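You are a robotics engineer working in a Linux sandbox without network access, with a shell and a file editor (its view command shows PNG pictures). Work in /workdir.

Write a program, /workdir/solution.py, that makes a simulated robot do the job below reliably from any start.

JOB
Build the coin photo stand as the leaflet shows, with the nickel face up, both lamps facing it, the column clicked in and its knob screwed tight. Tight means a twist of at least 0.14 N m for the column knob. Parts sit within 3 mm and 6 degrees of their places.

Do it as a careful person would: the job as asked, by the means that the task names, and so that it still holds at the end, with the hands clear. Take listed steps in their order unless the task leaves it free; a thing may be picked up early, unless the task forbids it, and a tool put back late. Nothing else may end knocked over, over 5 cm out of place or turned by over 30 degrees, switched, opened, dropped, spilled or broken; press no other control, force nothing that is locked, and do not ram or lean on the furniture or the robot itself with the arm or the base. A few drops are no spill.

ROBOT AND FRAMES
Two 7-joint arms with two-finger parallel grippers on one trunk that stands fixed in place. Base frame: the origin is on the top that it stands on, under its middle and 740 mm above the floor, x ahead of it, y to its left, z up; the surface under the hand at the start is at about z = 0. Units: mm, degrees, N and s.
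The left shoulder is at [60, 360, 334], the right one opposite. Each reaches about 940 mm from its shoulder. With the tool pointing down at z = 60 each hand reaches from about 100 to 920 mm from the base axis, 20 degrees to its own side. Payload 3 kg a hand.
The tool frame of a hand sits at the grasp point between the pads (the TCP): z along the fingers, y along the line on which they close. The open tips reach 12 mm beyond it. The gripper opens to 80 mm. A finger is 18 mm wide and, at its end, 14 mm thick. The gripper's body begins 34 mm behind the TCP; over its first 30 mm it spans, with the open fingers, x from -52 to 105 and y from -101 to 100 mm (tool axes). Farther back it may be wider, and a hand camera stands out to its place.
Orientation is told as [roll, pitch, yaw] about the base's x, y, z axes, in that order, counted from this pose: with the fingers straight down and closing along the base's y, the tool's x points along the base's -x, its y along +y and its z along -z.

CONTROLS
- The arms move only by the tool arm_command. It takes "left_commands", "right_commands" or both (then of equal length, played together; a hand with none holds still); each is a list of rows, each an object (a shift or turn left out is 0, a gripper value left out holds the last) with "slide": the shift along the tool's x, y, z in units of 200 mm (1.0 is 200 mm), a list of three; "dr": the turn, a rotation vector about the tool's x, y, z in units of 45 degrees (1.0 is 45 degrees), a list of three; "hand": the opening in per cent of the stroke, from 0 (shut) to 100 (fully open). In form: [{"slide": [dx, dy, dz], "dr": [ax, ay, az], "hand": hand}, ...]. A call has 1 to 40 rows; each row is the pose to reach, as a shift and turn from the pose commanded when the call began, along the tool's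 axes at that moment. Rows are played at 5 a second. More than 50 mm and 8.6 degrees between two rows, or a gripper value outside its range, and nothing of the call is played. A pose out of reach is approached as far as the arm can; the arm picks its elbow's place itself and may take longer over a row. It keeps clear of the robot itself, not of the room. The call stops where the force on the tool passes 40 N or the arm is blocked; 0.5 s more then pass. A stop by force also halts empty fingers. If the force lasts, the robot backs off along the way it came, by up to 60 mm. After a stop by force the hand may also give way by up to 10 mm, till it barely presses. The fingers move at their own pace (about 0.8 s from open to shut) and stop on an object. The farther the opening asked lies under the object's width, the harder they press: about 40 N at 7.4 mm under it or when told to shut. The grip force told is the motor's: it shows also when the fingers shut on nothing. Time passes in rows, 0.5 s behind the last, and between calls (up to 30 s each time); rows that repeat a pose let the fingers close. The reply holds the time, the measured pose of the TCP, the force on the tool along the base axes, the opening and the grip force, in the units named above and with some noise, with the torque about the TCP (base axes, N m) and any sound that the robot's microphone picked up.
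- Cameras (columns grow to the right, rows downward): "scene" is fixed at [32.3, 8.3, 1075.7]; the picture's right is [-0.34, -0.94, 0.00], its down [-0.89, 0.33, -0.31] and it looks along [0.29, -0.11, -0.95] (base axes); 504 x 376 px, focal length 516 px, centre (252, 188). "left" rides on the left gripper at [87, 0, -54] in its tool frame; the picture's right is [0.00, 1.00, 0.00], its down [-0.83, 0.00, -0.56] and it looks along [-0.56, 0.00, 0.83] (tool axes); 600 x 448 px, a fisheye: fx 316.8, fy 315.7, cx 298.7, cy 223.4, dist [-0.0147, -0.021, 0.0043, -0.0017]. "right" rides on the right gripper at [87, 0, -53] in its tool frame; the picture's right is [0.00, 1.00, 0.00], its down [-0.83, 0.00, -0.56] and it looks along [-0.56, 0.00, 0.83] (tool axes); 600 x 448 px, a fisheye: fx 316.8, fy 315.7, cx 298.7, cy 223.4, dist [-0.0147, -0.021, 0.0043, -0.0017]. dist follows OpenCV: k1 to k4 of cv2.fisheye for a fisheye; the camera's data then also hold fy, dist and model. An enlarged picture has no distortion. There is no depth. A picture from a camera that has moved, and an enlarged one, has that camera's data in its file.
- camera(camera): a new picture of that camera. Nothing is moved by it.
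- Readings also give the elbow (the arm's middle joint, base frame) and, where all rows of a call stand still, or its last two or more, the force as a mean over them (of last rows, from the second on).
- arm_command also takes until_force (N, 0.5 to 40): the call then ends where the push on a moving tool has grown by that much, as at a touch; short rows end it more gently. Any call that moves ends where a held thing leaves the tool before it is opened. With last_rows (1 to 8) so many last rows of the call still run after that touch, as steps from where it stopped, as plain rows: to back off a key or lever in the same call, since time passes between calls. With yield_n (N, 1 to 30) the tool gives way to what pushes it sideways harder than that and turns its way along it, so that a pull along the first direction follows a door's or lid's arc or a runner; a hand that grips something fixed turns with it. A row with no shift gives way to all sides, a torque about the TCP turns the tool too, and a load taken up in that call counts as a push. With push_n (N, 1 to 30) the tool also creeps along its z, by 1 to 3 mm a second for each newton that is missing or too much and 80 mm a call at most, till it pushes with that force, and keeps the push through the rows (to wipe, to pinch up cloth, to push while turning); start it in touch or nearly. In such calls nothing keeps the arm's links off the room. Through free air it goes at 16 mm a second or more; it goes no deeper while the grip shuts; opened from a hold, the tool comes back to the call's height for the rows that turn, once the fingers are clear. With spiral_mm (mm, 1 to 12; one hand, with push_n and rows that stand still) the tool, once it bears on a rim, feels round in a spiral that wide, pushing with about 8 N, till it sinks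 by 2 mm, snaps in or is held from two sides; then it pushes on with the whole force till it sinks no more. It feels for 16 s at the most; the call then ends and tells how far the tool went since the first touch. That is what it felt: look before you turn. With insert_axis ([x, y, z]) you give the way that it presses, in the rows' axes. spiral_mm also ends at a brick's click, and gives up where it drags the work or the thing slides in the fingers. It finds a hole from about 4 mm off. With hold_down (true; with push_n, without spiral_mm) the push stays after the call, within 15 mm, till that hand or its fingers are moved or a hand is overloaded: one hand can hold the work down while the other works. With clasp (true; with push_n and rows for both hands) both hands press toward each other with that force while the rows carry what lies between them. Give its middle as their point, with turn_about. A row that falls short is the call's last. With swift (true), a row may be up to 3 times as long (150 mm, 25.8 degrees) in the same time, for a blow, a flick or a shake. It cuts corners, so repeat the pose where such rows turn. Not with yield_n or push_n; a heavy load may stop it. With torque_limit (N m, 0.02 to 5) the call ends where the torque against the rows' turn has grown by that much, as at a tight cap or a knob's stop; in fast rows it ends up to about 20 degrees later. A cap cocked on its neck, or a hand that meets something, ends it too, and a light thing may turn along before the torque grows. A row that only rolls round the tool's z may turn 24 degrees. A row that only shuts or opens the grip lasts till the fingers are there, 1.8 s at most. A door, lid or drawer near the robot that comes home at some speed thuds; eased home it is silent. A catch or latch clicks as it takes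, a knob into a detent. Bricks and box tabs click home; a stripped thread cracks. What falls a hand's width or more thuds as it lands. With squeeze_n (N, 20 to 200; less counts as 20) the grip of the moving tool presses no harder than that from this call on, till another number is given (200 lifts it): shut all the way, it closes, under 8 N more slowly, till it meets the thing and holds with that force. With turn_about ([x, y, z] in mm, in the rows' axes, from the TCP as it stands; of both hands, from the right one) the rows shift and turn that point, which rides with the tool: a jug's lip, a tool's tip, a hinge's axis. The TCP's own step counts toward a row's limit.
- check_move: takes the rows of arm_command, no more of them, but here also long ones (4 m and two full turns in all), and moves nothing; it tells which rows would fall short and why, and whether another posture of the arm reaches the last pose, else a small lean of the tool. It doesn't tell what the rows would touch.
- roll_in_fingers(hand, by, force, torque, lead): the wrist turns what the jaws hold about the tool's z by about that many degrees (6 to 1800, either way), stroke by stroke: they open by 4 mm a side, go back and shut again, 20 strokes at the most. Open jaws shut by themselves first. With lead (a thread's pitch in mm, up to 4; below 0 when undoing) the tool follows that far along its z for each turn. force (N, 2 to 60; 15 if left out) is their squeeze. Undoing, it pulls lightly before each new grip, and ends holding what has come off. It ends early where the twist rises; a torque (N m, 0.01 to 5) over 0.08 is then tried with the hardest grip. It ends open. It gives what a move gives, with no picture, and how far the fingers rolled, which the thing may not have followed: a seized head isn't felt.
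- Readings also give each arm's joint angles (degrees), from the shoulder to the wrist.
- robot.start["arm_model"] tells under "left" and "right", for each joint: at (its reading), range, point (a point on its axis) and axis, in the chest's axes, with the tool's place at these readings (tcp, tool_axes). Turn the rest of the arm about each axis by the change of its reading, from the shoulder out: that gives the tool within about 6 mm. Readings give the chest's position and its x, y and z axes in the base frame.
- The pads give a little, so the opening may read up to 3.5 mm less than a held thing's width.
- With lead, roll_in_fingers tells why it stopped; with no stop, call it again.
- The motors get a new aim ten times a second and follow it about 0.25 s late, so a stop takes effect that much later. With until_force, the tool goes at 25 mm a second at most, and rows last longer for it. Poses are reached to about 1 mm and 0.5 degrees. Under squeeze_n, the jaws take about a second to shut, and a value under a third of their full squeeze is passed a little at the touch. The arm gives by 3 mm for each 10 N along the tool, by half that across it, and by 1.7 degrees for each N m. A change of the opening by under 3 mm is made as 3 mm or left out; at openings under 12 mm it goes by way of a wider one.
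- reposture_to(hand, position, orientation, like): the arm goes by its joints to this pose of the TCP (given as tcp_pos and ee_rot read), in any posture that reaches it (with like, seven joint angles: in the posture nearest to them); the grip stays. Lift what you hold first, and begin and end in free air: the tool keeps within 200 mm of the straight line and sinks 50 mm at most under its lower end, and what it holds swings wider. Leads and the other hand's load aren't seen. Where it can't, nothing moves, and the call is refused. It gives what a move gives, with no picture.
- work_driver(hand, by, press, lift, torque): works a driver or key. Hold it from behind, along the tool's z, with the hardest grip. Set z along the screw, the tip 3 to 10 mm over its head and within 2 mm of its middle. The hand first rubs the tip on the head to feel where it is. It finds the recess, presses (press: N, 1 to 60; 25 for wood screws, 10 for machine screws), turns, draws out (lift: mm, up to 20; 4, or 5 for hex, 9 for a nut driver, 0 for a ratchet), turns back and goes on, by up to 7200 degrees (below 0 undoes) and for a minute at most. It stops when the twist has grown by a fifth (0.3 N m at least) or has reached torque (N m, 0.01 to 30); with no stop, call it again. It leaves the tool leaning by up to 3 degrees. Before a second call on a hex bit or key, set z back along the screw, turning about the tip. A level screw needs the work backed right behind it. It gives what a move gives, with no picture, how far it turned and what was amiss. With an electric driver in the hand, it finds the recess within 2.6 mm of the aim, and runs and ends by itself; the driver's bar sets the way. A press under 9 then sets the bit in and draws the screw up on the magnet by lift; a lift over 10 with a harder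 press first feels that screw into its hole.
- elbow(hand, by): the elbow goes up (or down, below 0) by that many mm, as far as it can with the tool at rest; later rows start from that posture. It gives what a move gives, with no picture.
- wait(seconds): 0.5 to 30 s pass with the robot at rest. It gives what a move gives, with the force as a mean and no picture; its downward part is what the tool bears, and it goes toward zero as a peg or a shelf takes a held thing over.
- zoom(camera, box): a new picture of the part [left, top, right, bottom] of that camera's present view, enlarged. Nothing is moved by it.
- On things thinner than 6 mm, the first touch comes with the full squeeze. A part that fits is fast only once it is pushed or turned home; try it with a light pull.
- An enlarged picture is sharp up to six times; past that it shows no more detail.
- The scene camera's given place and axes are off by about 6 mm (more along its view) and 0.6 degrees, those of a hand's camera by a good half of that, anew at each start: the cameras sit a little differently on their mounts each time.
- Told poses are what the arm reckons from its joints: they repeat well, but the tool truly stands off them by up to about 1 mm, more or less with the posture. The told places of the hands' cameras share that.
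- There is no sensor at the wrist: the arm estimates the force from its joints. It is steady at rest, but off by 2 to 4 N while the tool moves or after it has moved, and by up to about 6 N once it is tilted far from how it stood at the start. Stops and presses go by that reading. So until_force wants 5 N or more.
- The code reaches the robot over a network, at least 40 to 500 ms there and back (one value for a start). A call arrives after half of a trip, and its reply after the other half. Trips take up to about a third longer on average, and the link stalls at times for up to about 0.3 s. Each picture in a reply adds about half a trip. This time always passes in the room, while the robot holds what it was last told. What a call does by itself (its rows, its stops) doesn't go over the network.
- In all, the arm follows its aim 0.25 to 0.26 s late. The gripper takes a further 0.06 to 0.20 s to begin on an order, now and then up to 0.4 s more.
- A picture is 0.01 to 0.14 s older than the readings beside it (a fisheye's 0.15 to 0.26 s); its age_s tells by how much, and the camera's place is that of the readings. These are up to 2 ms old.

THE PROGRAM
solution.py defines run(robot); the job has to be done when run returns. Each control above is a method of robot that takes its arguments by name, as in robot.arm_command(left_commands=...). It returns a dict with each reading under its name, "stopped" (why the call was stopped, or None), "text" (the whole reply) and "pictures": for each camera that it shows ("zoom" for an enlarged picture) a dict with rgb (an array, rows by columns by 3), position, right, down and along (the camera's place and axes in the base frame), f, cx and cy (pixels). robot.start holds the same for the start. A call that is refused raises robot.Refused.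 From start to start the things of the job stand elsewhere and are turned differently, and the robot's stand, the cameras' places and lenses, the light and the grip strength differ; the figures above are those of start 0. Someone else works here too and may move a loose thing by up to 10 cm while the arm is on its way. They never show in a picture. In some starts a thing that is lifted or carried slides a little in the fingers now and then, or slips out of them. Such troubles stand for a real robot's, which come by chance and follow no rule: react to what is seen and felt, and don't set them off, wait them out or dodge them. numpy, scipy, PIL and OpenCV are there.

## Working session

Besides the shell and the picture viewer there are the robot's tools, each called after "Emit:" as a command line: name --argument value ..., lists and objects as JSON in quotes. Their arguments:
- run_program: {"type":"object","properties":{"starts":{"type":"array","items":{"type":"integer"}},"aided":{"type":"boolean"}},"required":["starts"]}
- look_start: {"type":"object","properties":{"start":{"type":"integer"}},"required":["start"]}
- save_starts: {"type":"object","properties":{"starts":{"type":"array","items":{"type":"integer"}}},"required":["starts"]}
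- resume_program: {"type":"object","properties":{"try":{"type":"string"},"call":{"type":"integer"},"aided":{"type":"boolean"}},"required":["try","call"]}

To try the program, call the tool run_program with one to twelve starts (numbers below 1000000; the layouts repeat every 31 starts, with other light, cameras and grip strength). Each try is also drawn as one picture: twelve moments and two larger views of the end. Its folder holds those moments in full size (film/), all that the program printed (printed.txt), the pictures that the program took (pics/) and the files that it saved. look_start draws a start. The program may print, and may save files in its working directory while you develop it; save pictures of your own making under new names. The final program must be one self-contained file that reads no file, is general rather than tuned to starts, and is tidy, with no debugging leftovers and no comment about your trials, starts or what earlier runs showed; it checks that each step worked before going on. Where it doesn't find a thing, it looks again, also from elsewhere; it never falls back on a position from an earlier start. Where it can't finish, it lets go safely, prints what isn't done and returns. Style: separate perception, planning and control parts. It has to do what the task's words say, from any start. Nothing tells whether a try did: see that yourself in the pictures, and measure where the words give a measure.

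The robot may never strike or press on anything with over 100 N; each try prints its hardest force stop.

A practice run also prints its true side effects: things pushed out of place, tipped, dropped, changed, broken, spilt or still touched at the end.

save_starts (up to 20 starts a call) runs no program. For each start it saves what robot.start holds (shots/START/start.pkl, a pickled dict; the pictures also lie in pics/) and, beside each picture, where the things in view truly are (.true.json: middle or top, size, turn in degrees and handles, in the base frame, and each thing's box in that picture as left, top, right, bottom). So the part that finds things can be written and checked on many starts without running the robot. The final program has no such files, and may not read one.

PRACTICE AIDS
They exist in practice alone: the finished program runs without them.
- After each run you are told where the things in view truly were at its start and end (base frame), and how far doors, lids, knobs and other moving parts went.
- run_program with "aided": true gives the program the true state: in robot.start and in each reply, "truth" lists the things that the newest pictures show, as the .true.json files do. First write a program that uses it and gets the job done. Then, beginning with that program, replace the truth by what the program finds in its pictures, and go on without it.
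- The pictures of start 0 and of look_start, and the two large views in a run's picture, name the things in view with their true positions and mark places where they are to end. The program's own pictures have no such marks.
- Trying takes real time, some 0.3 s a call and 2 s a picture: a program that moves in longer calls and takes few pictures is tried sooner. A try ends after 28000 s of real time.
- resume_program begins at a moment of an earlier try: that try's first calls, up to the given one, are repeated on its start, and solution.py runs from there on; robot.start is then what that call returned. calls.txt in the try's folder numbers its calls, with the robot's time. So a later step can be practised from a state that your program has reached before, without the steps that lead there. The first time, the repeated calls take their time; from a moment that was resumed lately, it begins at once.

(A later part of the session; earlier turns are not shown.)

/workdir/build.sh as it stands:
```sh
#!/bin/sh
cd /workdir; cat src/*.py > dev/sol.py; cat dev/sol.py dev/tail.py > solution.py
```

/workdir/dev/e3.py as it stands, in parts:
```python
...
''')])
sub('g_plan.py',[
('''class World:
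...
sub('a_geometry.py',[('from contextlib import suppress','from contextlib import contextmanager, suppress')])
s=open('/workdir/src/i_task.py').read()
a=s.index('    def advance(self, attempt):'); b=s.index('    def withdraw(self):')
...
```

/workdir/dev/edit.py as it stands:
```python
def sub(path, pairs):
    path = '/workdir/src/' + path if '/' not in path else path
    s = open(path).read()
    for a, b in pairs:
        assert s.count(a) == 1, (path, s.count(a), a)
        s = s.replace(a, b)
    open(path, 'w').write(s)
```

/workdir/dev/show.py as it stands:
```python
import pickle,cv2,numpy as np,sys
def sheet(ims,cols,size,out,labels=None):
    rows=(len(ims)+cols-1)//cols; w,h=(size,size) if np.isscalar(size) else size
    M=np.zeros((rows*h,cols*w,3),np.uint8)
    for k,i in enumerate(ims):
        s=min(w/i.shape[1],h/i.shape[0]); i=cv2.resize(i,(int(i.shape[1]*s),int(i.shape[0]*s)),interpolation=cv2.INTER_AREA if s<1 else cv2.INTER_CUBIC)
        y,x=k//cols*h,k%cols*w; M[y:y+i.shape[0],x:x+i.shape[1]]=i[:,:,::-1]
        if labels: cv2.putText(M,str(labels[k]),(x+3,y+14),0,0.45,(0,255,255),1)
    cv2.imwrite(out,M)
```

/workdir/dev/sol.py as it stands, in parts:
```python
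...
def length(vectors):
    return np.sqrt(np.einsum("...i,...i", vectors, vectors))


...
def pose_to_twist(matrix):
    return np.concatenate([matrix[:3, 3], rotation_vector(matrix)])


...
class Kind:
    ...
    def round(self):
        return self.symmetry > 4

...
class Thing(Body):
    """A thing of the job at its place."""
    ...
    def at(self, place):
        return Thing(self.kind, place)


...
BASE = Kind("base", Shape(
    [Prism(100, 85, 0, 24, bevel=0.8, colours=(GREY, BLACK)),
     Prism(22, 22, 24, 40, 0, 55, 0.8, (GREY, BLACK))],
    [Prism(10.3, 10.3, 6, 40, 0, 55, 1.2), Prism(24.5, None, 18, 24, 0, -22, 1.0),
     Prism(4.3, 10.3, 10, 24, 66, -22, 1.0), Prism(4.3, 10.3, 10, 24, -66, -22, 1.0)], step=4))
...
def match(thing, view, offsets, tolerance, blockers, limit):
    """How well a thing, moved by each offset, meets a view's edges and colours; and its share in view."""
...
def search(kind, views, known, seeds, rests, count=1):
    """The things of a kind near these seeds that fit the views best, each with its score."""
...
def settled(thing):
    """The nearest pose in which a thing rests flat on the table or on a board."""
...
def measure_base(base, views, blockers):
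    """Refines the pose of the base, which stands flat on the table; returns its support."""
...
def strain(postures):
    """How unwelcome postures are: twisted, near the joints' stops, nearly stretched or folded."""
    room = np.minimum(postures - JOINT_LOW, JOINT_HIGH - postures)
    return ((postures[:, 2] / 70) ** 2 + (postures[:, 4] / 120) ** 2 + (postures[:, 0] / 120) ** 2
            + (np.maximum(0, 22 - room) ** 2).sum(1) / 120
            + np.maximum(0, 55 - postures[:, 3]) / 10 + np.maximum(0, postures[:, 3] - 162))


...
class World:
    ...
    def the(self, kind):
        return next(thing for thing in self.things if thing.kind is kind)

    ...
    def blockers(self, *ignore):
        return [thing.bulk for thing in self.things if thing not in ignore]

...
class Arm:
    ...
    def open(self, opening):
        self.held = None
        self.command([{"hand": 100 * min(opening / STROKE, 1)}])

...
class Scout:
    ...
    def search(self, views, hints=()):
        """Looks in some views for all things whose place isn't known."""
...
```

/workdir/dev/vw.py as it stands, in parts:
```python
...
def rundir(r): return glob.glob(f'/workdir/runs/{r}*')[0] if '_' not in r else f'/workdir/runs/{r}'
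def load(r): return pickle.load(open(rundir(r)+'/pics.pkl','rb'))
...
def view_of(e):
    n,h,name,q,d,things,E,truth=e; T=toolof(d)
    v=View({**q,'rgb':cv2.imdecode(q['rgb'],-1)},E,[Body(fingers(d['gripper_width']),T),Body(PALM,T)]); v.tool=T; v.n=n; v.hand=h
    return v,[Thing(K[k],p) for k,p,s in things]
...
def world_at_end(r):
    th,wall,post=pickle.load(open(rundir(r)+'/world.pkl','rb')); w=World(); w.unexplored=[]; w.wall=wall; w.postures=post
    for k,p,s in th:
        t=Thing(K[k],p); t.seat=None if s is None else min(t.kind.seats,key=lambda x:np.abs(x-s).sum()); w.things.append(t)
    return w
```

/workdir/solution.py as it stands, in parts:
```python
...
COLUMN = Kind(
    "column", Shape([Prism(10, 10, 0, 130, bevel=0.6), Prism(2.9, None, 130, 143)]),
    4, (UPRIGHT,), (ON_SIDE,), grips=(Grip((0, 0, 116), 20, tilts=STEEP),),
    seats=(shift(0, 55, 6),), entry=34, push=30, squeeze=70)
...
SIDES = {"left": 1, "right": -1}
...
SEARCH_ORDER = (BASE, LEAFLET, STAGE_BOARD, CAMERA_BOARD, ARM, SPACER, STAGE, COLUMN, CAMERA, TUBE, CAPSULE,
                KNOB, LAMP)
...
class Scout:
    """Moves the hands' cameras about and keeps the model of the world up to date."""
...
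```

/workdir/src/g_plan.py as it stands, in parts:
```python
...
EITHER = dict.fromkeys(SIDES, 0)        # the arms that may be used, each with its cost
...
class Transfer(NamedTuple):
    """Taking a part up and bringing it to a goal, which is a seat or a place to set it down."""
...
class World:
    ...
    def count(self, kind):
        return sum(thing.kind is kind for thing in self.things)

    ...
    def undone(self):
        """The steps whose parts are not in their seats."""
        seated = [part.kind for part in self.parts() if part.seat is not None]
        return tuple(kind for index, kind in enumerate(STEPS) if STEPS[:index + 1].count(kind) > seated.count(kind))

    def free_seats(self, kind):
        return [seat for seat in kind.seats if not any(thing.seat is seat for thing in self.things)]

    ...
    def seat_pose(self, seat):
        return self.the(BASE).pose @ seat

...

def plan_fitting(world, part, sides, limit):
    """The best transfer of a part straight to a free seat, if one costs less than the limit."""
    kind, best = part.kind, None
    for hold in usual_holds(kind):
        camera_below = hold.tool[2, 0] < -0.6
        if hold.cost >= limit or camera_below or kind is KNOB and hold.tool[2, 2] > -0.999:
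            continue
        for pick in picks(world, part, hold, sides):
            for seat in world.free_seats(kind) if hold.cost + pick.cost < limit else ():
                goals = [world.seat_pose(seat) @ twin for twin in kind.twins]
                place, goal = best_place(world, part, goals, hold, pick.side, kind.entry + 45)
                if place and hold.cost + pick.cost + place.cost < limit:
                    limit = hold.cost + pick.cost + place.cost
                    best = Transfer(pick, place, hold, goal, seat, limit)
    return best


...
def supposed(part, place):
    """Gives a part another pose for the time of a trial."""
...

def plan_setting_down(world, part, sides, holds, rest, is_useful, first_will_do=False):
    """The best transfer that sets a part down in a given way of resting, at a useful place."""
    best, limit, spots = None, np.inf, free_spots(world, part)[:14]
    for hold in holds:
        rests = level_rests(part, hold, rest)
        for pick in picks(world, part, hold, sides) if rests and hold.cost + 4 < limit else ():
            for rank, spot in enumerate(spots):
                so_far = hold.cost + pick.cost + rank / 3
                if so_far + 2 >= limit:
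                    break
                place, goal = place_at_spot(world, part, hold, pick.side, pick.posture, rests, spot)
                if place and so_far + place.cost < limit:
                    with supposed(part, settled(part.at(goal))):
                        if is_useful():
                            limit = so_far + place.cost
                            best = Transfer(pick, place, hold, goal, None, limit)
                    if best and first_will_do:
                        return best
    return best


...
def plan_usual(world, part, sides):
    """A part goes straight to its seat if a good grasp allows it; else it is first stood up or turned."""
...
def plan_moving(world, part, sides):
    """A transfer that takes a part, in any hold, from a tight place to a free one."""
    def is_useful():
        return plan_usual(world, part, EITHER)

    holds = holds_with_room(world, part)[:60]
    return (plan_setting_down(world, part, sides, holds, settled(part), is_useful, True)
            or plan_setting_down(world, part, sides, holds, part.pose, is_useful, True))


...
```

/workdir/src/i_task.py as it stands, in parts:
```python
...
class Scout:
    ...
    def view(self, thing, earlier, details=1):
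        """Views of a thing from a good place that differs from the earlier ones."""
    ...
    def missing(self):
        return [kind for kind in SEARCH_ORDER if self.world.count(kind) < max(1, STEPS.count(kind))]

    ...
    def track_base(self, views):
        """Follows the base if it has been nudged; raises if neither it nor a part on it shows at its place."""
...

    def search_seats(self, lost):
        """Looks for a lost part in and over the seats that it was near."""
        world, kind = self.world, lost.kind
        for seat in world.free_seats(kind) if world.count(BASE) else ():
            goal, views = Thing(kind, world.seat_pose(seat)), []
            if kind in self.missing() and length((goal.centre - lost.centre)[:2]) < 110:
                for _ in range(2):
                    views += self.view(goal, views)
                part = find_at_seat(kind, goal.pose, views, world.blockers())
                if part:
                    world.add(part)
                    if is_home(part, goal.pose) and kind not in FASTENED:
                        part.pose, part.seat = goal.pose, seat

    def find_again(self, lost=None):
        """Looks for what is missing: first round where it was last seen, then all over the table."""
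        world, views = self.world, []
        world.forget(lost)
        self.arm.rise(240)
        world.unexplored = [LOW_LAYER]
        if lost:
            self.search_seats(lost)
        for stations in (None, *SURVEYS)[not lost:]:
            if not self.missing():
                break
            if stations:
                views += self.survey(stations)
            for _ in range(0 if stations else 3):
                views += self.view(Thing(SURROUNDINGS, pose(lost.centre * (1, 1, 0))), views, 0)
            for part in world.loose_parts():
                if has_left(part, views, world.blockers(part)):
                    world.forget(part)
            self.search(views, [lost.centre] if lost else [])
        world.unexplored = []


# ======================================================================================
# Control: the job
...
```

```bash
cd /workdir/dev && cat > rolls.py <<'E'
from common import *
import re
R=[]
for f in sorted(sum([glob.glob(f'/workdir/runs/{p}*/log.txt') for p in sys.argv[1:]],[])):
    q=None; first=None; out=[]
    for l in open(f):
        m=re.match(r'\d+ t(\d+) (\w+) (\w) .*?\[([^\]]*)\] \[([^\]]*)\]',l)
        if not m: continue
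        p=np.array(m[4].split(),float); a=np.array(m[5].split(),float)
        if m[2]=='roll':
            if first is None: first=prev; q0=q
            out.append((length((p-first)[:2]),length(a[:2]),'B' if 'blocked' in l else 'T' if 'asked for' in l else 'S' if 'STOP' in l else ''))
        k=re.search(r' q (\[[^\]]*\])',l)
        if k: q=np.array(eval(k[1]),float)
        prev=p
    if out: R.append((strain(q0[None])[0],f.split('/')[-2],q0,out))
R.sort(key=lambda r:r[0])
S=np.array([r[0] for r in R]); D=np.array([max(o[0] for o in r[3]) for r in R]); T=np.array([max(o[1] for o in r[3]) for r in R]); B=np.array([any(o[2]=='B' for o in r[3]) for r in R])
for lo,hi in((0,.3),(.3,.6),(.6,1),(1,2),(2,99)):
    k=(S>=lo)&(S<hi)
    if k.any(): print(lo,hi,k.sum(),'drift',np.percentile(D[k],[50,90,100]).round(1),'tilt',np.percentile(T[k],[50,90,100]).round(1),'blocked',B[k].sum())
for s,f,q,o in R:
    if s>1 or any(x[2]=='B' or x[0]>4 for x in o): print('%.1f'%s,f,q.astype(int).tolist(),' '.join('%.0f/%.0f%s'%x for x in o))
E
python3 rolls.py '03[4-9]' 04 05; cat > t52.py <<'E'
from vw import *
P={e[0]:e for e in load('051_start25')}
for ns in ((533,),(533,534),(537,538,541,542)):
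    V=[view_of(P[n])[0] for n in ns]; w=world_at_end('051_start25'); b=w.the(BASE); t=b.at(b.pose)
    print(ns,measure_base(t,V,w.blockers(b)),t.centre,pose_to_twist(inverse(b.pose)@t.pose))
E
python3 t52.py
```

```text
0 0.3 51 drift [0.9 1.5 2. ] tilt [1.  1.4 8.5] blocked 0
0.3 0.6 3 drift [1.1 1.4 1.5] tilt [0.  0.8 1. ] blocked 0
1 2 5 drift [0.7 1.2 1.3] tilt [0. 1. 1.] blocked 0
2 99 3 drift [ 2.  21.7 26.6] tilt [8.5 8.5 8.5] blocked 3
1.2 045_start3102 [2, -29, 54, 160, 35, 43, -26] 1/1 0/1 0/0T
1.3 034_start64 [1, -29, 56, 160, 35, 44, -26] 1/0 1/0 1/0T
1.6 035_start100 [-9, -40, 66, 160, 49, 51, -50] 1/1 0/1 1/0T
1.6 046_start3107 [-9, -40, 66, 160, 49, 51, -50] 1/0 1/0 1/0T
1.9 040_start19 [-10, -45, 65, 162, 52, 55, -155] 0/0 1/0 1/0T
7.6 051_start25 [-75, 65, 110, 165, -64, 70, -102] 27/7B
8.8 051_start87 [-76, 64, 110, 166, -64, 70, -163] 1/9B 1/0 1/0T
8.8 050_start149 [-77, 62, 111, 166, -63, 67, -163] 1/9B 2/1 2/0T
(533,) 0.1482504145536206 [263.1   95.48  20.07] [-17.87   7.24  -0.21   0.     0.02   1.25]
(533, 534) 0.1636861539338596 [262.97  95.23  20.07] [-18.01   7.    -0.21   0.01   0.02   1.37]
(537, 538, 541, 542) 0.40264405270832365 [267.8   92.13  20.42] [-13.37   3.62   0.15  -0.01   0.01   5.25]
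```

```bash
cd /workdir/dev && grep -n "def fit_pose" -A32 ../src/c_view.py && python3 - <<'E'
from edit import sub
sub('g_plan.py',[
('''                if place and hold.cost + pick.cost + place.cost < limit:
                    limit = hold.cost + pick.cost + place.cost
                    best = Transfer(pick, place, hold, goal, seat, limit)
    return best
''','''                cost = hold.cost + pick.cost + place.cost + screwing_cost(kind, place) if place else np.inf
                if cost < limit:
                    best, limit = Transfer(pick, place, hold, goal, seat, cost), cost
    return best
'''),
('''def plan_fitting(world, part, sides, limit):
''','''def screwing_cost(kind, grasp):
    """A strained arm doesn't keep the tool on its axis while it screws."""
    return 4 * max(0, strain(grasp.posture[None])[0] - 1) if kind.thread else 0


def plan_fitting(world, part, sides, limit):
'''),
('''def plan_setting_down(world, part, sides, holds, rest, is_useful, first_will_do=False):
    """The best transfer that sets a part down in a given way of resting, at a useful place."""
''','''def plan_setting_down(world, part, sides, holds, rest, plan_sequel, first_will_do=False):
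    """The best transfer that sets a part down in a given way of resting, where there is a plan for going on."""
'''),
('''                    with supposed(part, settled(part.at(goal))):
                        if is_useful():
                            limit = so_far + place.cost
                            best = Transfer(pick, place, hold, goal, None, limit)
                    if best and first_will_do:
                        return best
''','''                    transfer = Transfer(pick, place, hold, goal, None, so_far + place.cost)
                    with supposed(part, settled(part.at(goal))):
                        sequel = plan_sequel()
                    if sequel and first_will_do:
                        return transfer
                    if sequel and transfer.cost + sequel.cost / 2 < limit:
                        best, limit = transfer, transfer.cost + sequel.cost / 2
'''),
('''    def is_useful():
        return plan_usual(world, part, EITHER)
''','''    def sequel():
        return plan_usual(world, part, EITHER)
'''),
('''settled(part), is_useful, True)''','''settled(part), sequel, True)'''),
('''part.pose, is_useful, True))''','''part.pose, sequel, True))'''),
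])
sub('i_task.py',[
('''    def search_seats(self, lost):
        """Looks for a lost part in and over the seats that it was near."""
        world, kind = self.world, lost.kind
        for seat in world.free_seats(kind) if world.count(BASE) else ():
            goal, views = Thing(kind, world.seat_pose(seat)), []
            if kind in self.missing() and length((goal.centre - lost.centre)[:2]) < 110:
                for _ in range(2):
''','''    def search_seats(self, kind, place, reach):
        """Looks for a missing part in and over those of its seats that are within reach of a place."""
        world = self.world
        for seat in world.free_seats(kind) if world.count(BASE) else ():
            if kind in self.missing() and length(world.seat_pose(seat)[:2, 3] - place[:2]) < reach:
                self.track_base(self.view(world.the(BASE), []))
                goal, views = Thing(kind, world.seat_pose(seat)), []
                for _ in range(2):
'''),
('''        """Looks for what is missing: first round where it was last seen, then all over the table."""''',
 '''        """Looks for what is missing: round where it was last seen, all over the table, then on the stand."""'''),
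('''            self.search_seats(lost)
''','''            self.search_seats(lost.kind, lost.centre, 110)
'''),
('''            self.search(views, [lost.centre] if lost else [])
        world.unexplored = []
''','''            self.search(views, [lost.centre] if lost else [])
        for kind in world.undone()[:1]:
            self.search_seats(kind, 0 * X, np.inf)
        world.unexplored = []
'''),
])
E
cd .. && ./build.sh && python3 dev/final.py && cd dev && time OMP_NUM_THREADS=1 NP=2 timeout 570 python3 pl2.py v2; python3 - <<'E'
import pickle,numpy as np
for n in('base','v1','v2'):
    R=pickle.load(open(n+'.pkl','rb')); c=[b[7] for a,b in zip(R,R[1:]) if a[2]==0 and b[2]==1]; print(n,'cost of fit after spot',np.percentile(c,[25,50,75,90,100]).round(1))
E
```

```text
167:def fit_pose(body, views, widths, prior, spreads, blockers=(), axes=np.eye(3)):
168-    """Moves a body till its edges meet those in the views; returns the share that they support.
169-
170-    `prior` is the expected pose and `spreads` how far it may be off, along and about `axes`.
171-    """
172-    stiffness = np.diag(1 / np.square(spreads))
173-    if body.kind.round:
174-        stiffness[3:, 3:] += 100 * np.outer(prior[:3, 2] @ axes, prior[:3, 2] @ axes)
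175-    strengths = [np.zeros(0)]
176-    for width in widths:
177-        edges = [view.edge_points(body, blockers) for view in views]
178-        for _ in range(3):
179-            frame = pose(body.centre, axes)
180-            back = pose_to_twist(inverse(frame) @ prior @ inverse(body.pose) @ frame)
181-            matrix, vector, strengths = stiffness.copy(), stiffness @ back, [np.zeros(0)]
182-            for view, seen in zip(views, edges):
183-                rows, offsets, weights, strength = edge_equations(view, body, seen, width, frame)
184-                matrix += rows.T @ (rows * weights[:, None])
185-                vector += rows.T @ (offsets * weights)
186-                strengths.append(strength)
187-            twist = np.linalg.solve(matrix, vector)
188-            body.pose = frame @ twist_to_pose(twist) @ inverse(frame) @ body.pose
189-            if np.abs(twist).max() < 0.04 * width:
190-                break
191-    strengths = np.concatenate(strengths)
192-    return strengths.sum() / (len(strengths) + 10)
193-
194-
195-def calibrate(base, views, widths, blockers=()):
196-    """Finds how the cameras sit on their mounts, and the base's pose, from views of the base."""
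197-    errors = list({id(view.mount_error): view.mount_error for view in views}.values())
198-    spreads = np.concatenate([(50, 50, 0.3, 0.05, 0.05, 20), *[(3, 3, 6, 0.4, 0.4, 0.4)] * len(errors)])
199-    stiffness = 1 / np.square(spreads)
unused def run
undefined [] 2550 lines
[]
seat 230 maxz [125.  192.  246.9 301.5] m196.5 len [239.1 336.5 442.3 586.7] m371.6 hold [0.  0.  0.  2.9] m0.5 time [0.1 0.2 0.4 0.6] m0.3
spot 61 maxz [ 94.9 145.  221.6 394.4] m179.1 len [158.6 284.5 503.1 981.8] m401.1 hold [ 2.9  8.9 11.8 21.9] m9.9 time [ 3.9  6.6 10.5 16.3] m9.2
base cost of fit after spot [1.  3.3 3.9 4.1 7.2]
v1 cost of fit after spot [ 1.1  3.5  4.2  7.2 10.4]
v2 cost of fit after spot [ 1.1  3.3  4.   4.2 10.4]
real	5m26.097s
user	10m41.591s
sys	0m0.963s
```

```bash
cd /workdir && cat > dev/mkresume.py <<'E'
from vw import *
r,n=sys.argv[1],int(sys.argv[2]); P=load(r); e=next(e for e in P if e[0]>n)
E={h:next(x[6] for x in P[::-1] if x[1]==h).tolist() for h in SIDES}
wall=pickle.load(open(rundir(r)+'/world.pkl','rb'))[1]
open('/workdir/solution.py','a').write(f'''
def _restore(self):
    w = self.world; w.unexplored = []; w.wall = {float(wall)}
    K = {{k.name: k for k in SEARCH_ORDER}}
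    for h, e in {E}.items(): self.arms[h].mount_error[:] = e
    for k, p, s in {[(k,p.tolist(),bool(s)) for k,p,s in e[5]]}:
        t = Thing(K[k], np.array(p)); w.things.append(t)
        if s: t.seat = min(t.kind.seats, key=lambda x: length((w.seat_pose(x) - t.pose)[:3, 3]))
    w.clicked = COLUMN not in w.undone()
Scout.explore = _restore
''')
E
cd dev && python3 mkresume.py 051_start25 524 && sed -n 520,526p ../runs/051_start25/calls.txt | cut -c1-120
```

```text
520 763.6 s arm_command
521 765.5 s arm_command
522 766.3 s arm_command
523 769.0 s reposture_to
524 770.8 s reposture_to
525 772.7 s reposture_to
526 774.5 s reposture_to
```

Emit:
resume_program --try "051_start25" --call 524

```text
start 25: the program ran to its end; ended at 1565 s after 357 calls; force stops 0; side effects: none; picture: runs/052_start25/film.png
truly, at the start (base frame, mm): photo stand base middle [281.0, 89.0, 20.0], turned 3.0 degrees; coin stage middle [279.0, 311.0, 18.0], turned 75.0 degrees; nickel capsule middle [280.0, 386.0, 13.0], turned -88.0 degrees; diffuser tube middle [394.0, 296.0, 28.0], turned -88.0 degrees; plug-in lamp middle [331.0, 434.0, 44.0], turned -35.0 degrees; plug-in lamp middle [435.0, 454.0, 44.0], turned -170.0 degrees; height spacer middle [318.0, -253.0, 46.0], turned 58.0 degrees; camera arm middle [319.0, -155.0, 18.0], turned -15.0 degrees; macro camera middle [152.0, -137.0, 19.0], turned -91.0 degrees; square column middle [405.0, -105.0, 80.0], turned -90.0 degrees; column knob middle [204.0, -196.0, 15.0], turned -33.0 degrees; photo stand leaflet middle [604.0, 11.0, 133.0], turned -86.0 degrees; stage parts board middle [342.0, 349.0, 11.0], turned -88.0 degrees; camera parts board middle [335.0, -170.0, 14.0], turned -90.0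 degrees
truly, at the end (base frame, mm): photo stand base middle [281.0, 89.0, 20.0], turned 3.0 degrees; coin stage middle [281.0, 67.0, 28.0], turned 151.0 degrees; nickel capsule middle [282.0, 67.0, 39.0], turned 66.0 degrees; diffuser tube middle [281.0, 67.0, 44.0], turned 127.0 degrees; plug-in lamp middle [216.0, 63.0, 46.0], turned 94.0 degrees; plug-in lamp middle [348.0, 71.0, 46.0], turned -86.0 degrees; height spacer middle [277.0, 145.0, 78.0], turned 3.0 degrees; camera arm middle [279.0, 104.0, 125.0], turned 2.0 degrees; macro camera middle [280.0, 68.0, 130.0], turned -151.0 degrees; column knob middle [277.0, 144.0, 146.0], turned 108.0 degrees
Trying again: the knob is not where it was.
Trying again: the knob is not where it was.
Trying again: the macro camera is not where it was.
Trying again: the macro camera is not where it was.
The stand is built.
```

```bash
cd /workdir && ./build.sh && grep "# ==\|SETBACK\|# plan\|# base\|# found\|# seated\| roll \|left the tool" runs/052_start25/log.txt | sed -E 's/ F \[.*M \[[^]]*\]//' | tr -s ' ' | cut -c1-190
```

```text
 # == knob 0
 # SETBACK the knob is not where it was
 # == knob 1
 # base 0.66 [-0.88 -0.81 0.43 -0.07 -0.01 -0.04]
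 # seated 0.21 [-0.14 0.19 -2.52 -0.8 -0.23 -0. ]
 # found knob 0.61 [ 209.83 -208.41 14.7 ] [ 0.37 0.01 -0.93]
 # plan [ 210.33 -206.68 16.78] [-0.44 -0.02 0.9 ] left 11.41 7.99 15.0 [ 290. -160. 8.]
 # == knob 2
 # plan [ 292.03 -162.31 17.11] [-0. -0. 1.] right 0.0 7.08 0.09 seat
98 t886 arm_ r commands=4 [ 349. -108.5 87. ] [ 8. -10. 8.] q [6,20,45,142,126,-17,-90] w 0.0 g 18.8 STOP stopped in row 4 (right hand): the held thing left the tool; the commanded pose is n
 # SETBACK the knob is not where it was
 # == knob 3
 # found knob 0.69 [ 349.09 -100.12 16.87] [ 0.04 0.06 -1. ]
 # plan [349.97 -99.9 17.13] [ 0. -0. 1.] right 0.0 3.0 0.09 seat
 # base 0.54 [ 1.05 0.41 -0.54 0.09 0.02 -0.22]
 # base 0.59 [ 0.42 0.15 0.17 -0. 0.01 0.07]
143 t1023 roll r by=1800 force=20 torque=0.26 lead=1.0 [277.7 143.4 157.1] [ -0. -0. -37.] w 49.4 g 0.0 fingers rolled: 1030.0 strokes: 7
146 t1088 roll r by=1800 force=20 torque=0.26 lead=1.0 [278. 143.6 153.3] [ -1. -0. -28.] w 50.4 g 0.0 fingers rolled: 890.0 strokes: 6
149 t1126 roll r by=1800 force=20 torque=0.26 lead=1.0 [277.7 143.8 154. ] [ -0. -0. 149.] w 49.9 g 0.0 STOP fingers rolled: 234.0 strokes: 4 stopped: the twist at the wrist rose to the torq
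 # == macro camera 0
 # plan [ 154.55 -136.28 19.33] [-1. 0. 0.09] right 5.01 17.36 5.0 [ 255.06 -359.83 16. ]
176 t1188 arm_ r commands=4 [408.9 -66.9 186.4] [-28. 20. 178.] q [49,4,-28,154,-72,-22,-86] w 0.0 g 20.1 STOP heard: thud stopped in row 4 (right hand): the held thing left the tool; the co
 # SETBACK the macro camera is not where it was
 # == macro camera 1
 # found macro camera 0.59 [432.23 -0.75 19.5 ] [-0.07 1. 0.07]
 # plan [431.78 0.55 18.99] [-0.05 1. 0.09] left 5.0 10.43 5.0 [409.7 -1.9 16. ]
 # == macro camera 2
 # SETBACK the macro camera is not where it was
 # == macro camera 3
 # found macro camera 0.63 [451.24 -9.12 18.52] [1. 0.02 0.1 ]
 # plan [451.31 -9.08 18.6 ] [1. 0.01 0.09] left 5.02 6.94 5.0 [275.06 -79.83 24. ]
 # == macro camera 4
 # plan [309.8 -99.56 27.27] [ 0.87 -0.49 0.09] left 39.99 13.26 45.0 [ 310. -380. 0.]
 # == macro camera 5
 # plan [ 310.34 -378.65 40.38] [0. 0. 1.] left 0.02 2.58 0.01 seat
 # base 0.59 [-1.83 0.48 0.31 -0.04 -0. 0.25]
 # base 0.59 [-0.11 0.35 0.06 -0. -0. -0.03]
 # seated 0.7 [-1. -0.17 -0.64 0.01 1.15 -0. ]
 # == review 0
 # seated 0.78 [-0.44 0.05 -0.45 0.15 -0.19 -0. ]
 # seated 0.63 [-0.14 0.11 -1.38 0.1 -0.01 1.78]
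 # seated 0.68 [ 0.29 0.13 -2.14 0.3 -0.59 0.14]
```

Emit:
run_program --starts '[6204,6209,6211,6212,6214,6215]'

```text
start 6204: the program ran to its end; ended at 1065 s after 566 calls; force stops 0; side effects: none; picture: runs/053_start6204/film.png
truly, at the start (base frame, mm): photo stand base middle [365.0, -139.0, 20.0], turned -95.0 degrees; coin stage middle [275.0, 40.0, 18.0], turned -90.0 degrees; nickel capsule middle [202.0, 227.0, 5.0], turned -147.0 degrees; diffuser tube middle [350.0, 24.0, 28.0], turned -146.0 degrees; plug-in lamp middle [339.0, 258.0, 8.0], turned -40.0 degrees; plug-in lamp middle [427.0, 147.0, 44.0], turned -178.0 degrees; height spacer middle [264.0, -316.0, 46.0], turned -173.0 degrees; camera arm middle [205.0, -335.0, 16.0], turned 4.0 degrees; macro camera middle [355.0, -445.0, 49.0], turned 6.0 degrees; square column middle [405.0, -355.0, 80.0], turned -90.0 degrees; column knob middle [284.0, -510.0, 18.0], turned -13.0 degrees; photo stand leaflet middle [612.0, -205.0, 133.0], turned -78.0 degrees; camera parts board middle [335.0, -420.0, 14.0], turned -90.0 degrees; stage parts board middle [335.0, 95.0, 11.0], turned -90.0 degrees
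truly, at the end (base frame, mm): photo stand base middle [365.0, -139.0, 20.0], turned -95.0 degrees; coin stage middle [343.0, -137.0, 28.0], turned -21.0 degrees; nickel capsule middle [343.0, -137.0, 39.0], turned -2.0 degrees; diffuser tube middle [342.0, -137.0, 44.0], turned 164.0 degrees; plug-in lamp middle [348.0, -71.0, 46.0], turned -5.0 degrees; plug-in lamp middle [337.0, -203.0, 46.0], turned 175.0 degrees; height spacer middle [419.0, -144.0, 78.0], turned -5.0 degrees; camera arm middle [380.0, -140.0, 125.0], turned -96.0 degrees; macro camera middle [343.0, -136.0, 130.0], turned 17.0 degrees; square column middle [419.0, -144.0, 78.0], turned -95.0 degrees; column knob middle [419.0, -144.0, 146.0], turned -63.0 degrees
The stand is built.

start 6209: the program ran to its end; ended at 946 s after 585 calls; force stops 0; side effects: none; picture: runs/053_start6209/film.png
truly, at the start (base frame, mm): photo stand base middle [356.0, 47.0, 20.0], turned 72.0 degrees; coin stage middle [278.0, 264.0, 18.0], turned -48.0 degrees; nickel capsule middle [217.0, 383.0, 10.0], turned 44.0 degrees; diffuser tube middle [363.0, 246.0, 28.0], turned -173.0 degrees; plug-in lamp middle [319.0, 453.0, 8.0], turned -161.0 degrees; plug-in lamp middle [382.0, 367.0, 44.0], turned -10.0 degrees; height spacer middle [499.0, -232.0, 16.0], turned 16.0 degrees; camera arm middle [330.0, -190.0, 18.0], turned 0.0 degrees; macro camera middle [408.0, -319.0, 49.0], turned 11.0 degrees; square column middle [405.0, -155.0, 80.0], turned -90.0 degrees; column knob middle [232.0, -242.0, 18.0], turned -2.0 degrees; camera parts board middle [335.0, -220.0, 14.0], turned -90.0 degrees; photo stand leaflet middle [622.0, 2.0, 133.0], turned -82.0 degrees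; stage parts board middle [335.0, 295.0, 11.0], turned -90.0 degrees
truly, at the end (base frame, mm): photo stand base middle [356.0, 47.0, 20.0], turned 71.0 degrees; coin stage middle [377.0, 41.0, 28.0], turned 7.0 degrees; nickel capsule middle [377.0, 41.0, 39.0], turned 36.0 degrees; diffuser tube middle [377.0, 41.0, 44.0], turned -71.0 degrees; plug-in lamp middle [398.0, 103.0, 46.0], turned -19.0 degrees; plug-in lamp middle [355.0, -22.0, 46.0], turned 161.0 degrees; height spacer middle [303.0, 64.0, 78.0], turned -18.0 degrees; camera arm middle [341.0, 52.0, 125.0], turned 71.0 degrees; macro camera middle [376.0, 40.0, 130.0], turned 128.0 degrees; column knob middle [303.0, 65.0, 146.0], turned -51.0 degrees
The stand is built.

start 6211: the program ran to its end; ended at 1188 s after 594 calls; force stops 0; side effects: none; picture: runs/053_start6211/film.png
truly, at the start (base frame, mm): photo stand base middle [324.0, -67.0, 20.0], turned -161.0 degrees; coin stage middle [306.0, 128.0, 18.0], turned -177.0 degrees; nickel capsule middle [294.0, 289.0, 13.0], turned -174.0 degrees; diffuser tube middle [385.0, 140.0, 28.0], turned -90.0 degrees; plug-in lamp middle [219.0, 332.0, 36.0], turned -104.0 degrees; plug-in lamp middle [392.0, 359.0, 18.0], turned 97.0 degrees; height spacer middle [400.0, -379.0, 46.0], turned -76.0 degrees; camera arm middle [271.0, -280.0, 18.0], turned -74.0 degrees; macro camera middle [332.0, -423.0, 49.0], turned 47.0 degrees; square column middle [403.0, -253.0, 80.0], turned -91.0 degrees; column knob middle [235.0, -418.0, 18.0], turned 80.0 degrees; photo stand leaflet middle [611.0, -95.0, 133.0], turned -89.0 degrees; stage parts board middle [335.0, 195.0, 11.0], turned -90.0 degrees; camera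 parts board middle [331.0, -317.0, 14.0], turned -91.0 degrees
truly, at the end (base frame, mm): photo stand base middle [324.0, -68.0, 20.0], turned -161.0 degrees; coin stage middle [317.0, -47.0, 28.0], turned 110.0 degrees; nickel capsule middle [317.0, -47.0, 39.0], turned -155.0 degrees; diffuser tube middle [317.0, -47.0, 44.0], turned -115.0 degrees; plug-in lamp middle [379.0, -25.0, 46.0], turned -71.0 degrees; plug-in lamp middle [254.0, -69.0, 46.0], turned 109.0 degrees; height spacer middle [342.0, -119.0, 78.0], turned -161.0 degrees; camera arm middle [329.0, -82.0, 125.0], turned -161.0 degrees; macro camera middle [317.0, -47.0, 130.0], turned 52.0 degrees; column knob middle [342.0, -119.0, 146.0], turned 157.0 degrees
Trying again: the coin stage is not where it was.
Trying again: the camera arm is not where it was.
The stand is built.

start 6212: the program ran to its end; ended at 1019 s after 594 calls; force stops 0; side effects: none; picture: runs/053_start6212/film.png
truly, at the start (base frame, mm): photo stand base middle [365.0, -56.0, 20.0], turned -93.0 degrees; nickel capsule middle [239.0, 308.0, 10.0], turned -71.0 degrees; diffuser tube middle [330.0, 121.0, 28.0], turned -67.0 degrees; plug-in lamp middle [308.0, 219.0, 44.0], turned -126.0 degrees; plug-in lamp middle [419.0, 212.0, 44.0], turned -146.0 degrees; height spacer middle [280.0, -455.0, 16.0], turned 61.0 degrees; camera arm middle [342.0, -304.0, 18.0], turned 15.0 degrees; macro camera middle [255.0, -275.0, 49.0], turned -2.0 degrees; square column middle [405.0, -230.0, 80.0], turned -88.0 degrees; column knob middle [253.0, -351.0, 18.0], turned 115.0 degrees; photo stand leaflet middle [610.0, -109.0, 133.0], turned -99.0 degrees; camera parts board middle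 [337.0, -298.0, 14.0], turned -88.0 degrees; stage parts board middle [335.0, 195.0, 11.0], turned -90.0 degrees
truly, at the end (base frame, mm): photo stand base middle [364.0, -57.0, 20.0], turned -93.0 degrees; coin stage middle [342.0, -56.0, 28.0], turned 17.0 degrees; nickel capsule middle [343.0, -56.0, 39.0], turned -45.0 degrees; diffuser tube middle [342.0, -55.0, 44.0], turned -133.0 degrees; plug-in lamp middle [346.0, 10.0, 46.0], turned -4.0 degrees; plug-in lamp middle [338.0, -121.0, 46.0], turned 176.0 degrees; height spacer middle [419.0, -60.0, 78.0], turned 176.0 degrees; camera arm middle [379.0, -57.0, 125.0], turned -94.0 degrees; macro camera middle [343.0, -55.0, 129.0], turned 160.0 degrees; column knob middle [419.0, -60.0, 146.0], turned 13.0 degrees
The stand is built.

start 6214: the program ran to its end; ended at 1002 s after 617 calls; force stops 0; side effects: none; picture: runs/053_start6214/film.png
truly, at the start (base frame, mm): photo stand base middle [373.0, 34.0, 20.0], turned 92.0 degrees; coin stage middle [296.0, 255.0, 18.0], turned 56.0 degrees; nickel capsule middle [232.0, 429.0, 5.0], turned 75.0 degrees; diffuser tube middle [396.0, 225.0, 28.0], turned 43.0 degrees; plug-in lamp middle [340.0, 379.0, 44.0], turned 176.0 degrees; plug-in lamp middle [434.0, 387.0, 44.0], turned -12.0 degrees; height spacer middle [509.0, -205.0, 16.0], turned -46.0 degrees; camera arm middle [233.0, -140.0, 18.0], turned -95.0 degrees; macro camera middle [339.0, -409.0, 19.0], turned 150.0 degrees; square column middle [405.0, -155.0, 80.0], turned -90.0 degrees; photo stand leaflet middle [612.0, 110.0, 133.0], turned -90.0 degrees; stage parts board middle [335.0, 295.0, 11.0], turned -90.0 degrees; camera parts board middle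 [335.0, -220.0, 14.0], turned -90.0 degrees
truly, at the end (base frame, mm): photo stand base middle [372.0, 34.0, 20.0], turned 92.0 degrees; coin stage middle [395.0, 35.0, 28.0], turned -47.0 degrees; nickel capsule middle [395.0, 35.0, 39.0], turned 107.0 degrees; diffuser tube middle [394.0, 35.0, 44.0], turned -150.0 degrees; plug-in lamp middle [392.0, 100.0, 46.0], turned 2.0 degrees; plug-in lamp middle [397.0, -31.0, 46.0], turned -178.0 degrees; height spacer middle [317.0, 32.0, 78.0], turned 1.0 degrees; camera arm middle [357.0, 33.0, 125.0], turned 91.0 degrees; macro camera middle [394.0, 34.0, 130.0], turned 133.0 degrees; square column middle [317.0, 32.0, 78.0], turned -88.0 degrees; column knob middle [317.0, 32.0, 146.0], turned -114.0 degrees
Trying again: the spacer is not where it was.
The stand is built.

start 6215: the program ran to its end; ended at 1142 s after 652 calls; force stops 0; side effects: none; picture: runs/053_start6215/film.png
truly, at the start (base frame, mm): photo stand base middle [381.0, 64.0, 20.0], turned -87.0 degrees; coin stage middle [291.0, 278.0, 18.0], turned 94.0 degrees; nickel capsule middle [263.0, 399.0, 13.0], turned 9.0 degrees; diffuser tube middle [370.0, 259.0, 28.0], turned 52.0 degrees; plug-in lamp middle [309.0, 347.0, 44.0], turned -119.0 degrees; plug-in lamp middle [168.0, 182.0, 8.0], turned 131.0 degrees; height spacer middle [320.0, -372.0, 16.0], turned -168.0 degrees; camera arm middle [233.0, -131.0, 18.0], turned -128.0 degrees; macro camera middle [373.0, -287.0, 49.0], turned -61.0 degrees; square column middle [407.0, -145.0, 80.0], turned -86.0 degrees; column knob middle [213.0, -249.0, 15.0], turned -38.0 degrees; photo stand leaflet middle [627.0, 35.0, 133.0], turned -79.0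 degrees; stage parts board middle [334.0, 297.0, 11.0], turned -89.0 degrees; camera parts board middle [341.0, -215.0, 14.0], turned -86.0 degrees
truly, at the end (base frame, mm): photo stand base middle [381.0, 64.0, 20.0], turned -87.0 degrees; coin stage middle [360.0, 62.0, 28.0], turned 37.0 degrees; nickel capsule middle [359.0, 62.0, 39.0], turned 101.0 degrees; diffuser tube middle [360.0, 63.0, 44.0], turned -94.0 degrees; plug-in lamp middle [356.0, 128.0, 46.0], turned 3.0 degrees; plug-in lamp middle [363.0, -4.0, 46.0], turned -177.0 degrees; height spacer middle [436.0, 67.0, 78.0], turned 93.0 degrees; camera arm middle [396.0, 65.0, 125.0], turned -87.0 degrees; macro camera middle [360.0, 64.0, 130.0], turned 152.0 degrees; column knob middle [436.0, 67.0, 146.0], turned -161.0 degrees
The stand is built.
```

```bash
cd /workdir && cat > dev/scan.sh <<'E'
for f in /workdir/runs/$1*/log.txt; do echo "$(basename $(dirname $f)) leant $(grep -c 'leant' $f) blocked $(grep -c blocked $f) refused $(grep -c REFUSED $f) left $(grep -c 'left the tool' $f) thud $(grep -c thud $f) snap $(grep -c 'heard.*snap' $f) tight $(grep -c 'torque asked' $f) maxF $(grep -o ' F \[[^]]*\]' $f | tr -d 'F[]' | awk '{h=sqrt($1*$1+$2*$2); if(h>a)a=h; if($3>b)b=$3} END{printf "%.0f/%.0f",a,b}')"; done
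E
sh dev/scan.sh 053
```

```text
053_start6204 leant 0 blocked 0 refused 1 left 0 thud 0 snap 1 tight 1 maxF 11/29
053_start6209 leant 0 blocked 0 refused 0 left 0 thud 0 snap 1 tight 1 maxF 14/30
053_start6211 leant 0 blocked 0 refused 1 left 1 thud 0 snap 1 tight 1 maxF 7/14
053_start6212 leant 0 blocked 0 refused 0 left 0 thud 0 snap 1 tight 1 maxF 11/28
053_start6214 leant 0 blocked 0 refused 0 left 0 thud 0 snap 1 tight 1 maxF 7/27
053_start6215 leant 0 blocked 0 refused 0 left 0 thud 0 snap 1 tight 1 maxF 10/30
```

Emit:
run_program --starts '[6200,6201,6203,6210,6219,6220]'

```text
start 6200: the program ran to its end; ended at 949 s after 596 calls; force stops 0; side effects: none; picture: runs/054_start6200/film.png
truly, at the start (base frame, mm): photo stand base middle [362.0, -76.0, 20.0], turned -87.0 degrees; coin stage middle [228.0, 153.0, 18.0], turned 175.0 degrees; nickel capsule middle [299.0, 314.0, 9.0], turned -93.0 degrees; diffuser tube middle [404.0, 166.0, 28.0], turned -100.0 degrees; plug-in lamp middle [228.0, 292.0, 44.0], turned 4.0 degrees; plug-in lamp middle [493.0, 266.0, 18.0], turned -126.0 degrees; height spacer middle [431.0, -261.0, 46.0], turned -142.0 degrees; camera arm middle [238.0, -264.0, 18.0], turned -75.0 degrees; macro camera middle [326.0, -432.0, 49.0], turned 90.0 degrees; square column middle [386.0, -262.0, 80.0], turned -89.0 degrees; column knob middle [258.0, -388.0, 18.0], turned -123.0 degrees; photo stand leaflet middle [609.0, 52.0, 133.0], turned -98.0 degrees; camera parts board middle [318.0, -329.0, 14.0], turned -89.0 degrees; stage parts board middle [335.0, 195.0, 11.0], turned -90.0 degrees
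truly, at the end (base frame, mm): photo stand base middle [362.0, -75.0, 20.0], turned -87.0 degrees; coin stage middle [340.0, -76.0, 28.0], turned 2.0 degrees; nickel capsule middle [340.0, -75.0, 39.0], turned 59.0 degrees; diffuser tube middle [340.0, -76.0, 44.0], turned 67.0 degrees; plug-in lamp middle [343.0, -142.0, 46.0], turned -178.0 degrees; plug-in lamp middle [338.0, -10.0, 46.0], turned 3.0 degrees; height spacer middle [417.0, -73.0, 78.0], turned 3.0 degrees; camera arm middle [377.0, -75.0, 125.0], turned -88.0 degrees; macro camera middle [341.0, -76.0, 130.0], turned -11.0 degrees; column knob middle [417.0, -73.0, 146.0], turned -43.0 degrees
Trying again: the coin stage is not where it was.
The stand is built.

start 6201: the program ran to its end; ended at 1008 s after 583 calls; force stops 0; side effects: none; picture: runs/054_start6201/film.png
truly, at the start (base frame, mm): photo stand base middle [301.0, 36.0, 20.0], turned 121.0 degrees; coin stage middle [288.0, 214.0, 18.0], turned 144.0 degrees; nickel capsule middle [260.0, 371.0, 13.0], turned -147.0 degrees; diffuser tube middle [381.0, 258.0, 28.0], turned 14.0 degrees; plug-in lamp middle [206.0, 303.0, 36.0], turned 176.0 degrees; plug-in lamp middle [501.0, 402.0, 8.0], turned 110.0 degrees; height spacer middle [522.0, -289.0, 16.0], turned -90.0 degrees; camera arm middle [333.0, -170.0, 18.0], turned 9.0 degrees; macro camera middle [335.0, -325.0, 49.0], turned 41.0 degrees; square column middle [405.0, -155.0, 80.0], turned -90.0 degrees; column knob middle [259.0, -321.0, 18.0], turned -178.0 degrees; photo stand leaflet middle [620.0, 0.0, 133.0], turned -83.0 degrees; camera parts board middle [335.0, -220.0, 14.0], turned -90.0 degrees; stage parts board middle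 [335.0, 295.0, 11.0], turned -90.0 degrees
truly, at the end (base frame, mm): photo stand base middle [301.0, 36.0, 20.0], turned 121.0 degrees; coin stage middle [320.0, 47.0, 28.0], turned -50.0 degrees; nickel capsule middle [321.0, 48.0, 39.0], turned -161.0 degrees; diffuser tube middle [320.0, 47.0, 44.0], turned 180.0 degrees; plug-in lamp middle [286.0, 104.0, 46.0], turned 31.0 degrees; plug-in lamp middle [354.0, -10.0, 46.0], turned -149.0 degrees; height spacer middle [254.0, 8.0, 78.0], turned 31.0 degrees; camera arm middle [288.0, 28.0, 125.0], turned 120.0 degrees; macro camera middle [320.0, 46.0, 129.0], turned -78.0 degrees; column knob middle [254.0, 8.0, 146.0], turned -102.0 degrees
The stand is built.

start 6203: the program ran to its end; ended at 1101 s after 644 calls; force stops 0; side effects: none; picture: runs/054_start6203/film.png
truly, at the start (base frame, mm): photo stand base middle [290.0, -156.0, 20.0], turned 94.0 degrees; coin stage middle [303.0, 33.0, 18.0], turned 150.0 degrees; nickel capsule middle [207.0, 229.0, 5.0], turned -112.0 degrees; diffuser tube middle [402.0, 49.0, 28.0], turned -63.0 degrees; plug-in lamp middle [311.0, 183.0, 44.0], turned -84.0 degrees; plug-in lamp middle [508.0, 175.0, 18.0], turned 176.0 degrees; height spacer middle [320.0, -522.0, 46.0], turned 28.0 degrees; camera arm middle [320.0, -328.0, 18.0], turned -124.0 degrees; macro camera middle [514.0, -430.0, 19.0], turned 115.0 degrees; square column middle [405.0, -355.0, 80.0], turned -90.0 degrees; column knob middle [232.0, -497.0, 18.0], turned -12.0 degrees; photo stand leaflet middle [616.0, -95.0, 133.0], turned -101.0 degrees; camera parts board middle [335.0, -420.0, 14.0], turned -90.0 degrees; stage parts board middle [335.0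, 95.0, 11.0], turned -90.0 degrees
truly, at the end (base frame, mm): photo stand base middle [289.0, -155.0, 20.0], turned 94.0 degrees; coin stage middle [311.0, -154.0, 28.0], turned -117.0 degrees; nickel capsule middle [311.0, -155.0, 39.0], turned -33.0 degrees; diffuser tube middle [310.0, -155.0, 44.0], turned 150.0 degrees; plug-in lamp middle [315.0, -220.0, 46.0], turned -176.0 degrees; plug-in lamp middle [306.0, -88.0, 46.0], turned 4.0 degrees; height spacer middle [234.0, -160.0, 78.0], turned 94.0 degrees; camera arm middle [274.0, -157.0, 125.0], turned 93.0 degrees; macro camera middle [310.0, -155.0, 130.0], turned -52.0 degrees; square column middle [234.0, -159.0, 78.0], turned -86.0 degrees; column knob middle [234.0, -159.0, 146.0], turned -52.0 degrees
Trying again: the coin stage is not where it was.
The stand is built.

start 6210: the program ran to its end; ended at 1092 s after 669 calls; force stops 0; side effects: none; picture: runs/054_start6210/film.png
truly, at the start (base frame, mm): photo stand base middle [273.0, -163.0, 20.0], turned -85.0 degrees; coin stage middle [246.0, 70.0, 18.0], turned -54.0 degrees; nickel capsule middle [320.0, 230.0, 5.0], turned -79.0 degrees; diffuser tube middle [347.0, 33.0, 28.0], turned 79.0 degrees; plug-in lamp middle [208.0, 196.0, 36.0], turned -10.0 degrees; plug-in lamp middle [506.0, 140.0, 8.0], turned -109.0 degrees; height spacer middle [504.0, -442.0, 16.0], turned 0.0 degrees; camera arm middle [321.0, -426.0, 18.0], turned 11.0 degrees; macro camera middle [354.0, -534.0, 49.0], turned 122.0 degrees; square column middle [388.0, -377.0, 80.0], turned -79.0 degrees; column knob middle [225.0, -525.0, 18.0], turned -96.0 degrees; photo stand leaflet middle [624.0, -150.0, 133.0],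 turned -94.0 degrees; camera parts board middle [332.0, -455.0, 14.0], turned -79.0 degrees; stage parts board middle [335.0, 95.0, 11.0], turned -90.0 degrees
truly, at the end (base frame, mm): photo stand base middle [273.0, -163.0, 20.0], turned -85.0 degrees; coin stage middle [251.0, -165.0, 28.0], turned -51.0 degrees; nickel capsule middle [250.0, -164.0, 39.0], turned -179.0 degrees; diffuser tube middle [250.0, -164.0, 44.0], turned -112.0 degrees; plug-in lamp middle [256.0, -230.0, 46.0], turned -175.0 degrees; plug-in lamp middle [245.0, -98.0, 46.0], turned 5.0 degrees; height spacer middle [328.0, -158.0, 78.0], turned 95.0 degrees; camera arm middle [288.0, -161.0, 125.0], turned -86.0 degrees; macro camera middle [251.0, -164.0, 130.0], turned -173.0 degrees; square column middle [328.0, -158.0, 78.0], turned -85.0 degrees; column knob middle [328.0, -158.0, 146.0], turned -121.0 degrees
Trying again: the camera arm is not where it was.
Trying again: the camera arm is not where it was.
The stand is built.

start 6219: the program ran to its end; ended at 1001 s after 636 calls; force stops 0; side effects: none; picture: runs/054_start6219/film.png
truly, at the start (base frame, mm): photo stand base middle [315.0, -64.0, 20.0], turned 150.0 degrees; coin stage middle [305.0, 158.0, 18.0], turned -112.0 degrees; nickel capsule middle [215.0, 247.0, 10.0], turned 180.0 degrees; diffuser tube middle [394.0, 163.0, 28.0], turned -110.0 degrees; plug-in lamp middle [317.0, 378.0, 18.0], turned 109.0 degrees; plug-in lamp middle [393.0, 354.0, 8.0], turned -156.0 degrees; height spacer middle [443.0, -312.0, 46.0], turned -116.0 degrees; camera arm middle [209.0, -248.0, 17.0], turned -67.0 degrees; macro camera middle [453.0, -425.0, 49.0], turned -31.0 degrees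; square column middle [405.0, -255.0, 80.0], turned -90.0 degrees; column knob middle [265.0, -394.0, 18.0], turned -161.0 degrees; photo stand leaflet middle [618.0, -30.0, 133.0], turned -102.0 degrees; camera parts board middle [335.0, -320.0, 14.0], turned -90.0 degrees; stage parts board middle [335.0, 195.0, 11.0], turned -90.0 degrees
truly, at the end (base frame, mm): photo stand base middle [314.0, -64.0, 20.0], turned 150.0 degrees; coin stage middle [326.0, -45.0, 28.0], turned 173.0 degrees; nickel capsule middle [326.0, -45.0, 39.0], turned -61.0 degrees; diffuser tube middle [325.0, -46.0, 44.0], turned 116.0 degrees; plug-in lamp middle [268.0, -12.0, 46.0], turned 60.0 degrees; plug-in lamp middle [382.0, -78.0, 46.0], turned -120.0 degrees; height spacer middle [287.0, -112.0, 78.0], turned 150.0 degrees; camera arm middle [307.0, -77.0, 125.0], turned 150.0 degrees; macro camera middle [326.0, -46.0, 130.0], turned -17.0 degrees; square column middle [287.0, -112.0, 78.0], turned 150.0 degrees; column knob middle [287.0, -112.0, 146.0], turned -163.0 degrees
The stand is built.

start 6220: the program ran to its end; ended at 1135 s after 622 calls; force stops 0; side effects: none; picture: runs/054_start6220/film.png
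truly, at the start (base frame, mm): photo stand base middle [351.0, -52.0, 20.0], turned -88.0 degrees; coin stage middle [315.0, 167.0, 18.0], turned 18.0 degrees; nickel capsule middle [223.0, 267.0, 11.0], turned 35.0 degrees; diffuser tube middle [397.0, 181.0, 28.0], turned -152.0 degrees; plug-in lamp middle [219.0, 224.0, 36.0], turned -70.0 degrees; plug-in lamp middle [449.0, 88.0, 44.0], turned -67.0 degrees; height spacer middle [467.0, -277.0, 21.0], turned 170.0 degrees; camera arm middle [219.0, -241.0, 18.0], turned -39.0 degrees; macro camera middle [346.0, -364.0, 49.0], turned -162.0 degrees; square column middle [398.0, -229.0, 80.0], turned -87.0 degrees; column knob middle [236.0, -333.0, 18.0], turned 3.0 degrees; camera parts board middle [332.0, -298.0, 14.0], turned -87.0 degrees; photo stand leaflet middle [618.0, -146.0, 133.0], turned -95.0 degrees
truly, at the end (base frame, mm): photo stand base middle [352.0, -52.0, 20.0], turned -88.0 degrees; coin stage middle [329.0, -52.0, 28.0], turned -144.0 degrees; nickel capsule middle [329.0, -53.0, 39.0], turned 175.0 degrees; diffuser tube middle [330.0, -52.0, 44.0], turned 108.0 degrees; plug-in lamp middle [327.0, 14.0, 46.0], turned 2.0 degrees; plug-in lamp middle [332.0, -118.0, 46.0], turned -178.0 degrees; height spacer middle [406.0, -50.0, 78.0], turned -178.0 degrees; camera arm middle [367.0, -51.0, 125.0], turned -89.0 degrees; macro camera middle [330.0, -51.0, 130.0], turned 20.0 degrees; column knob middle [406.0, -50.0, 146.0], turned 155.0 degrees
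The stand is built.
```

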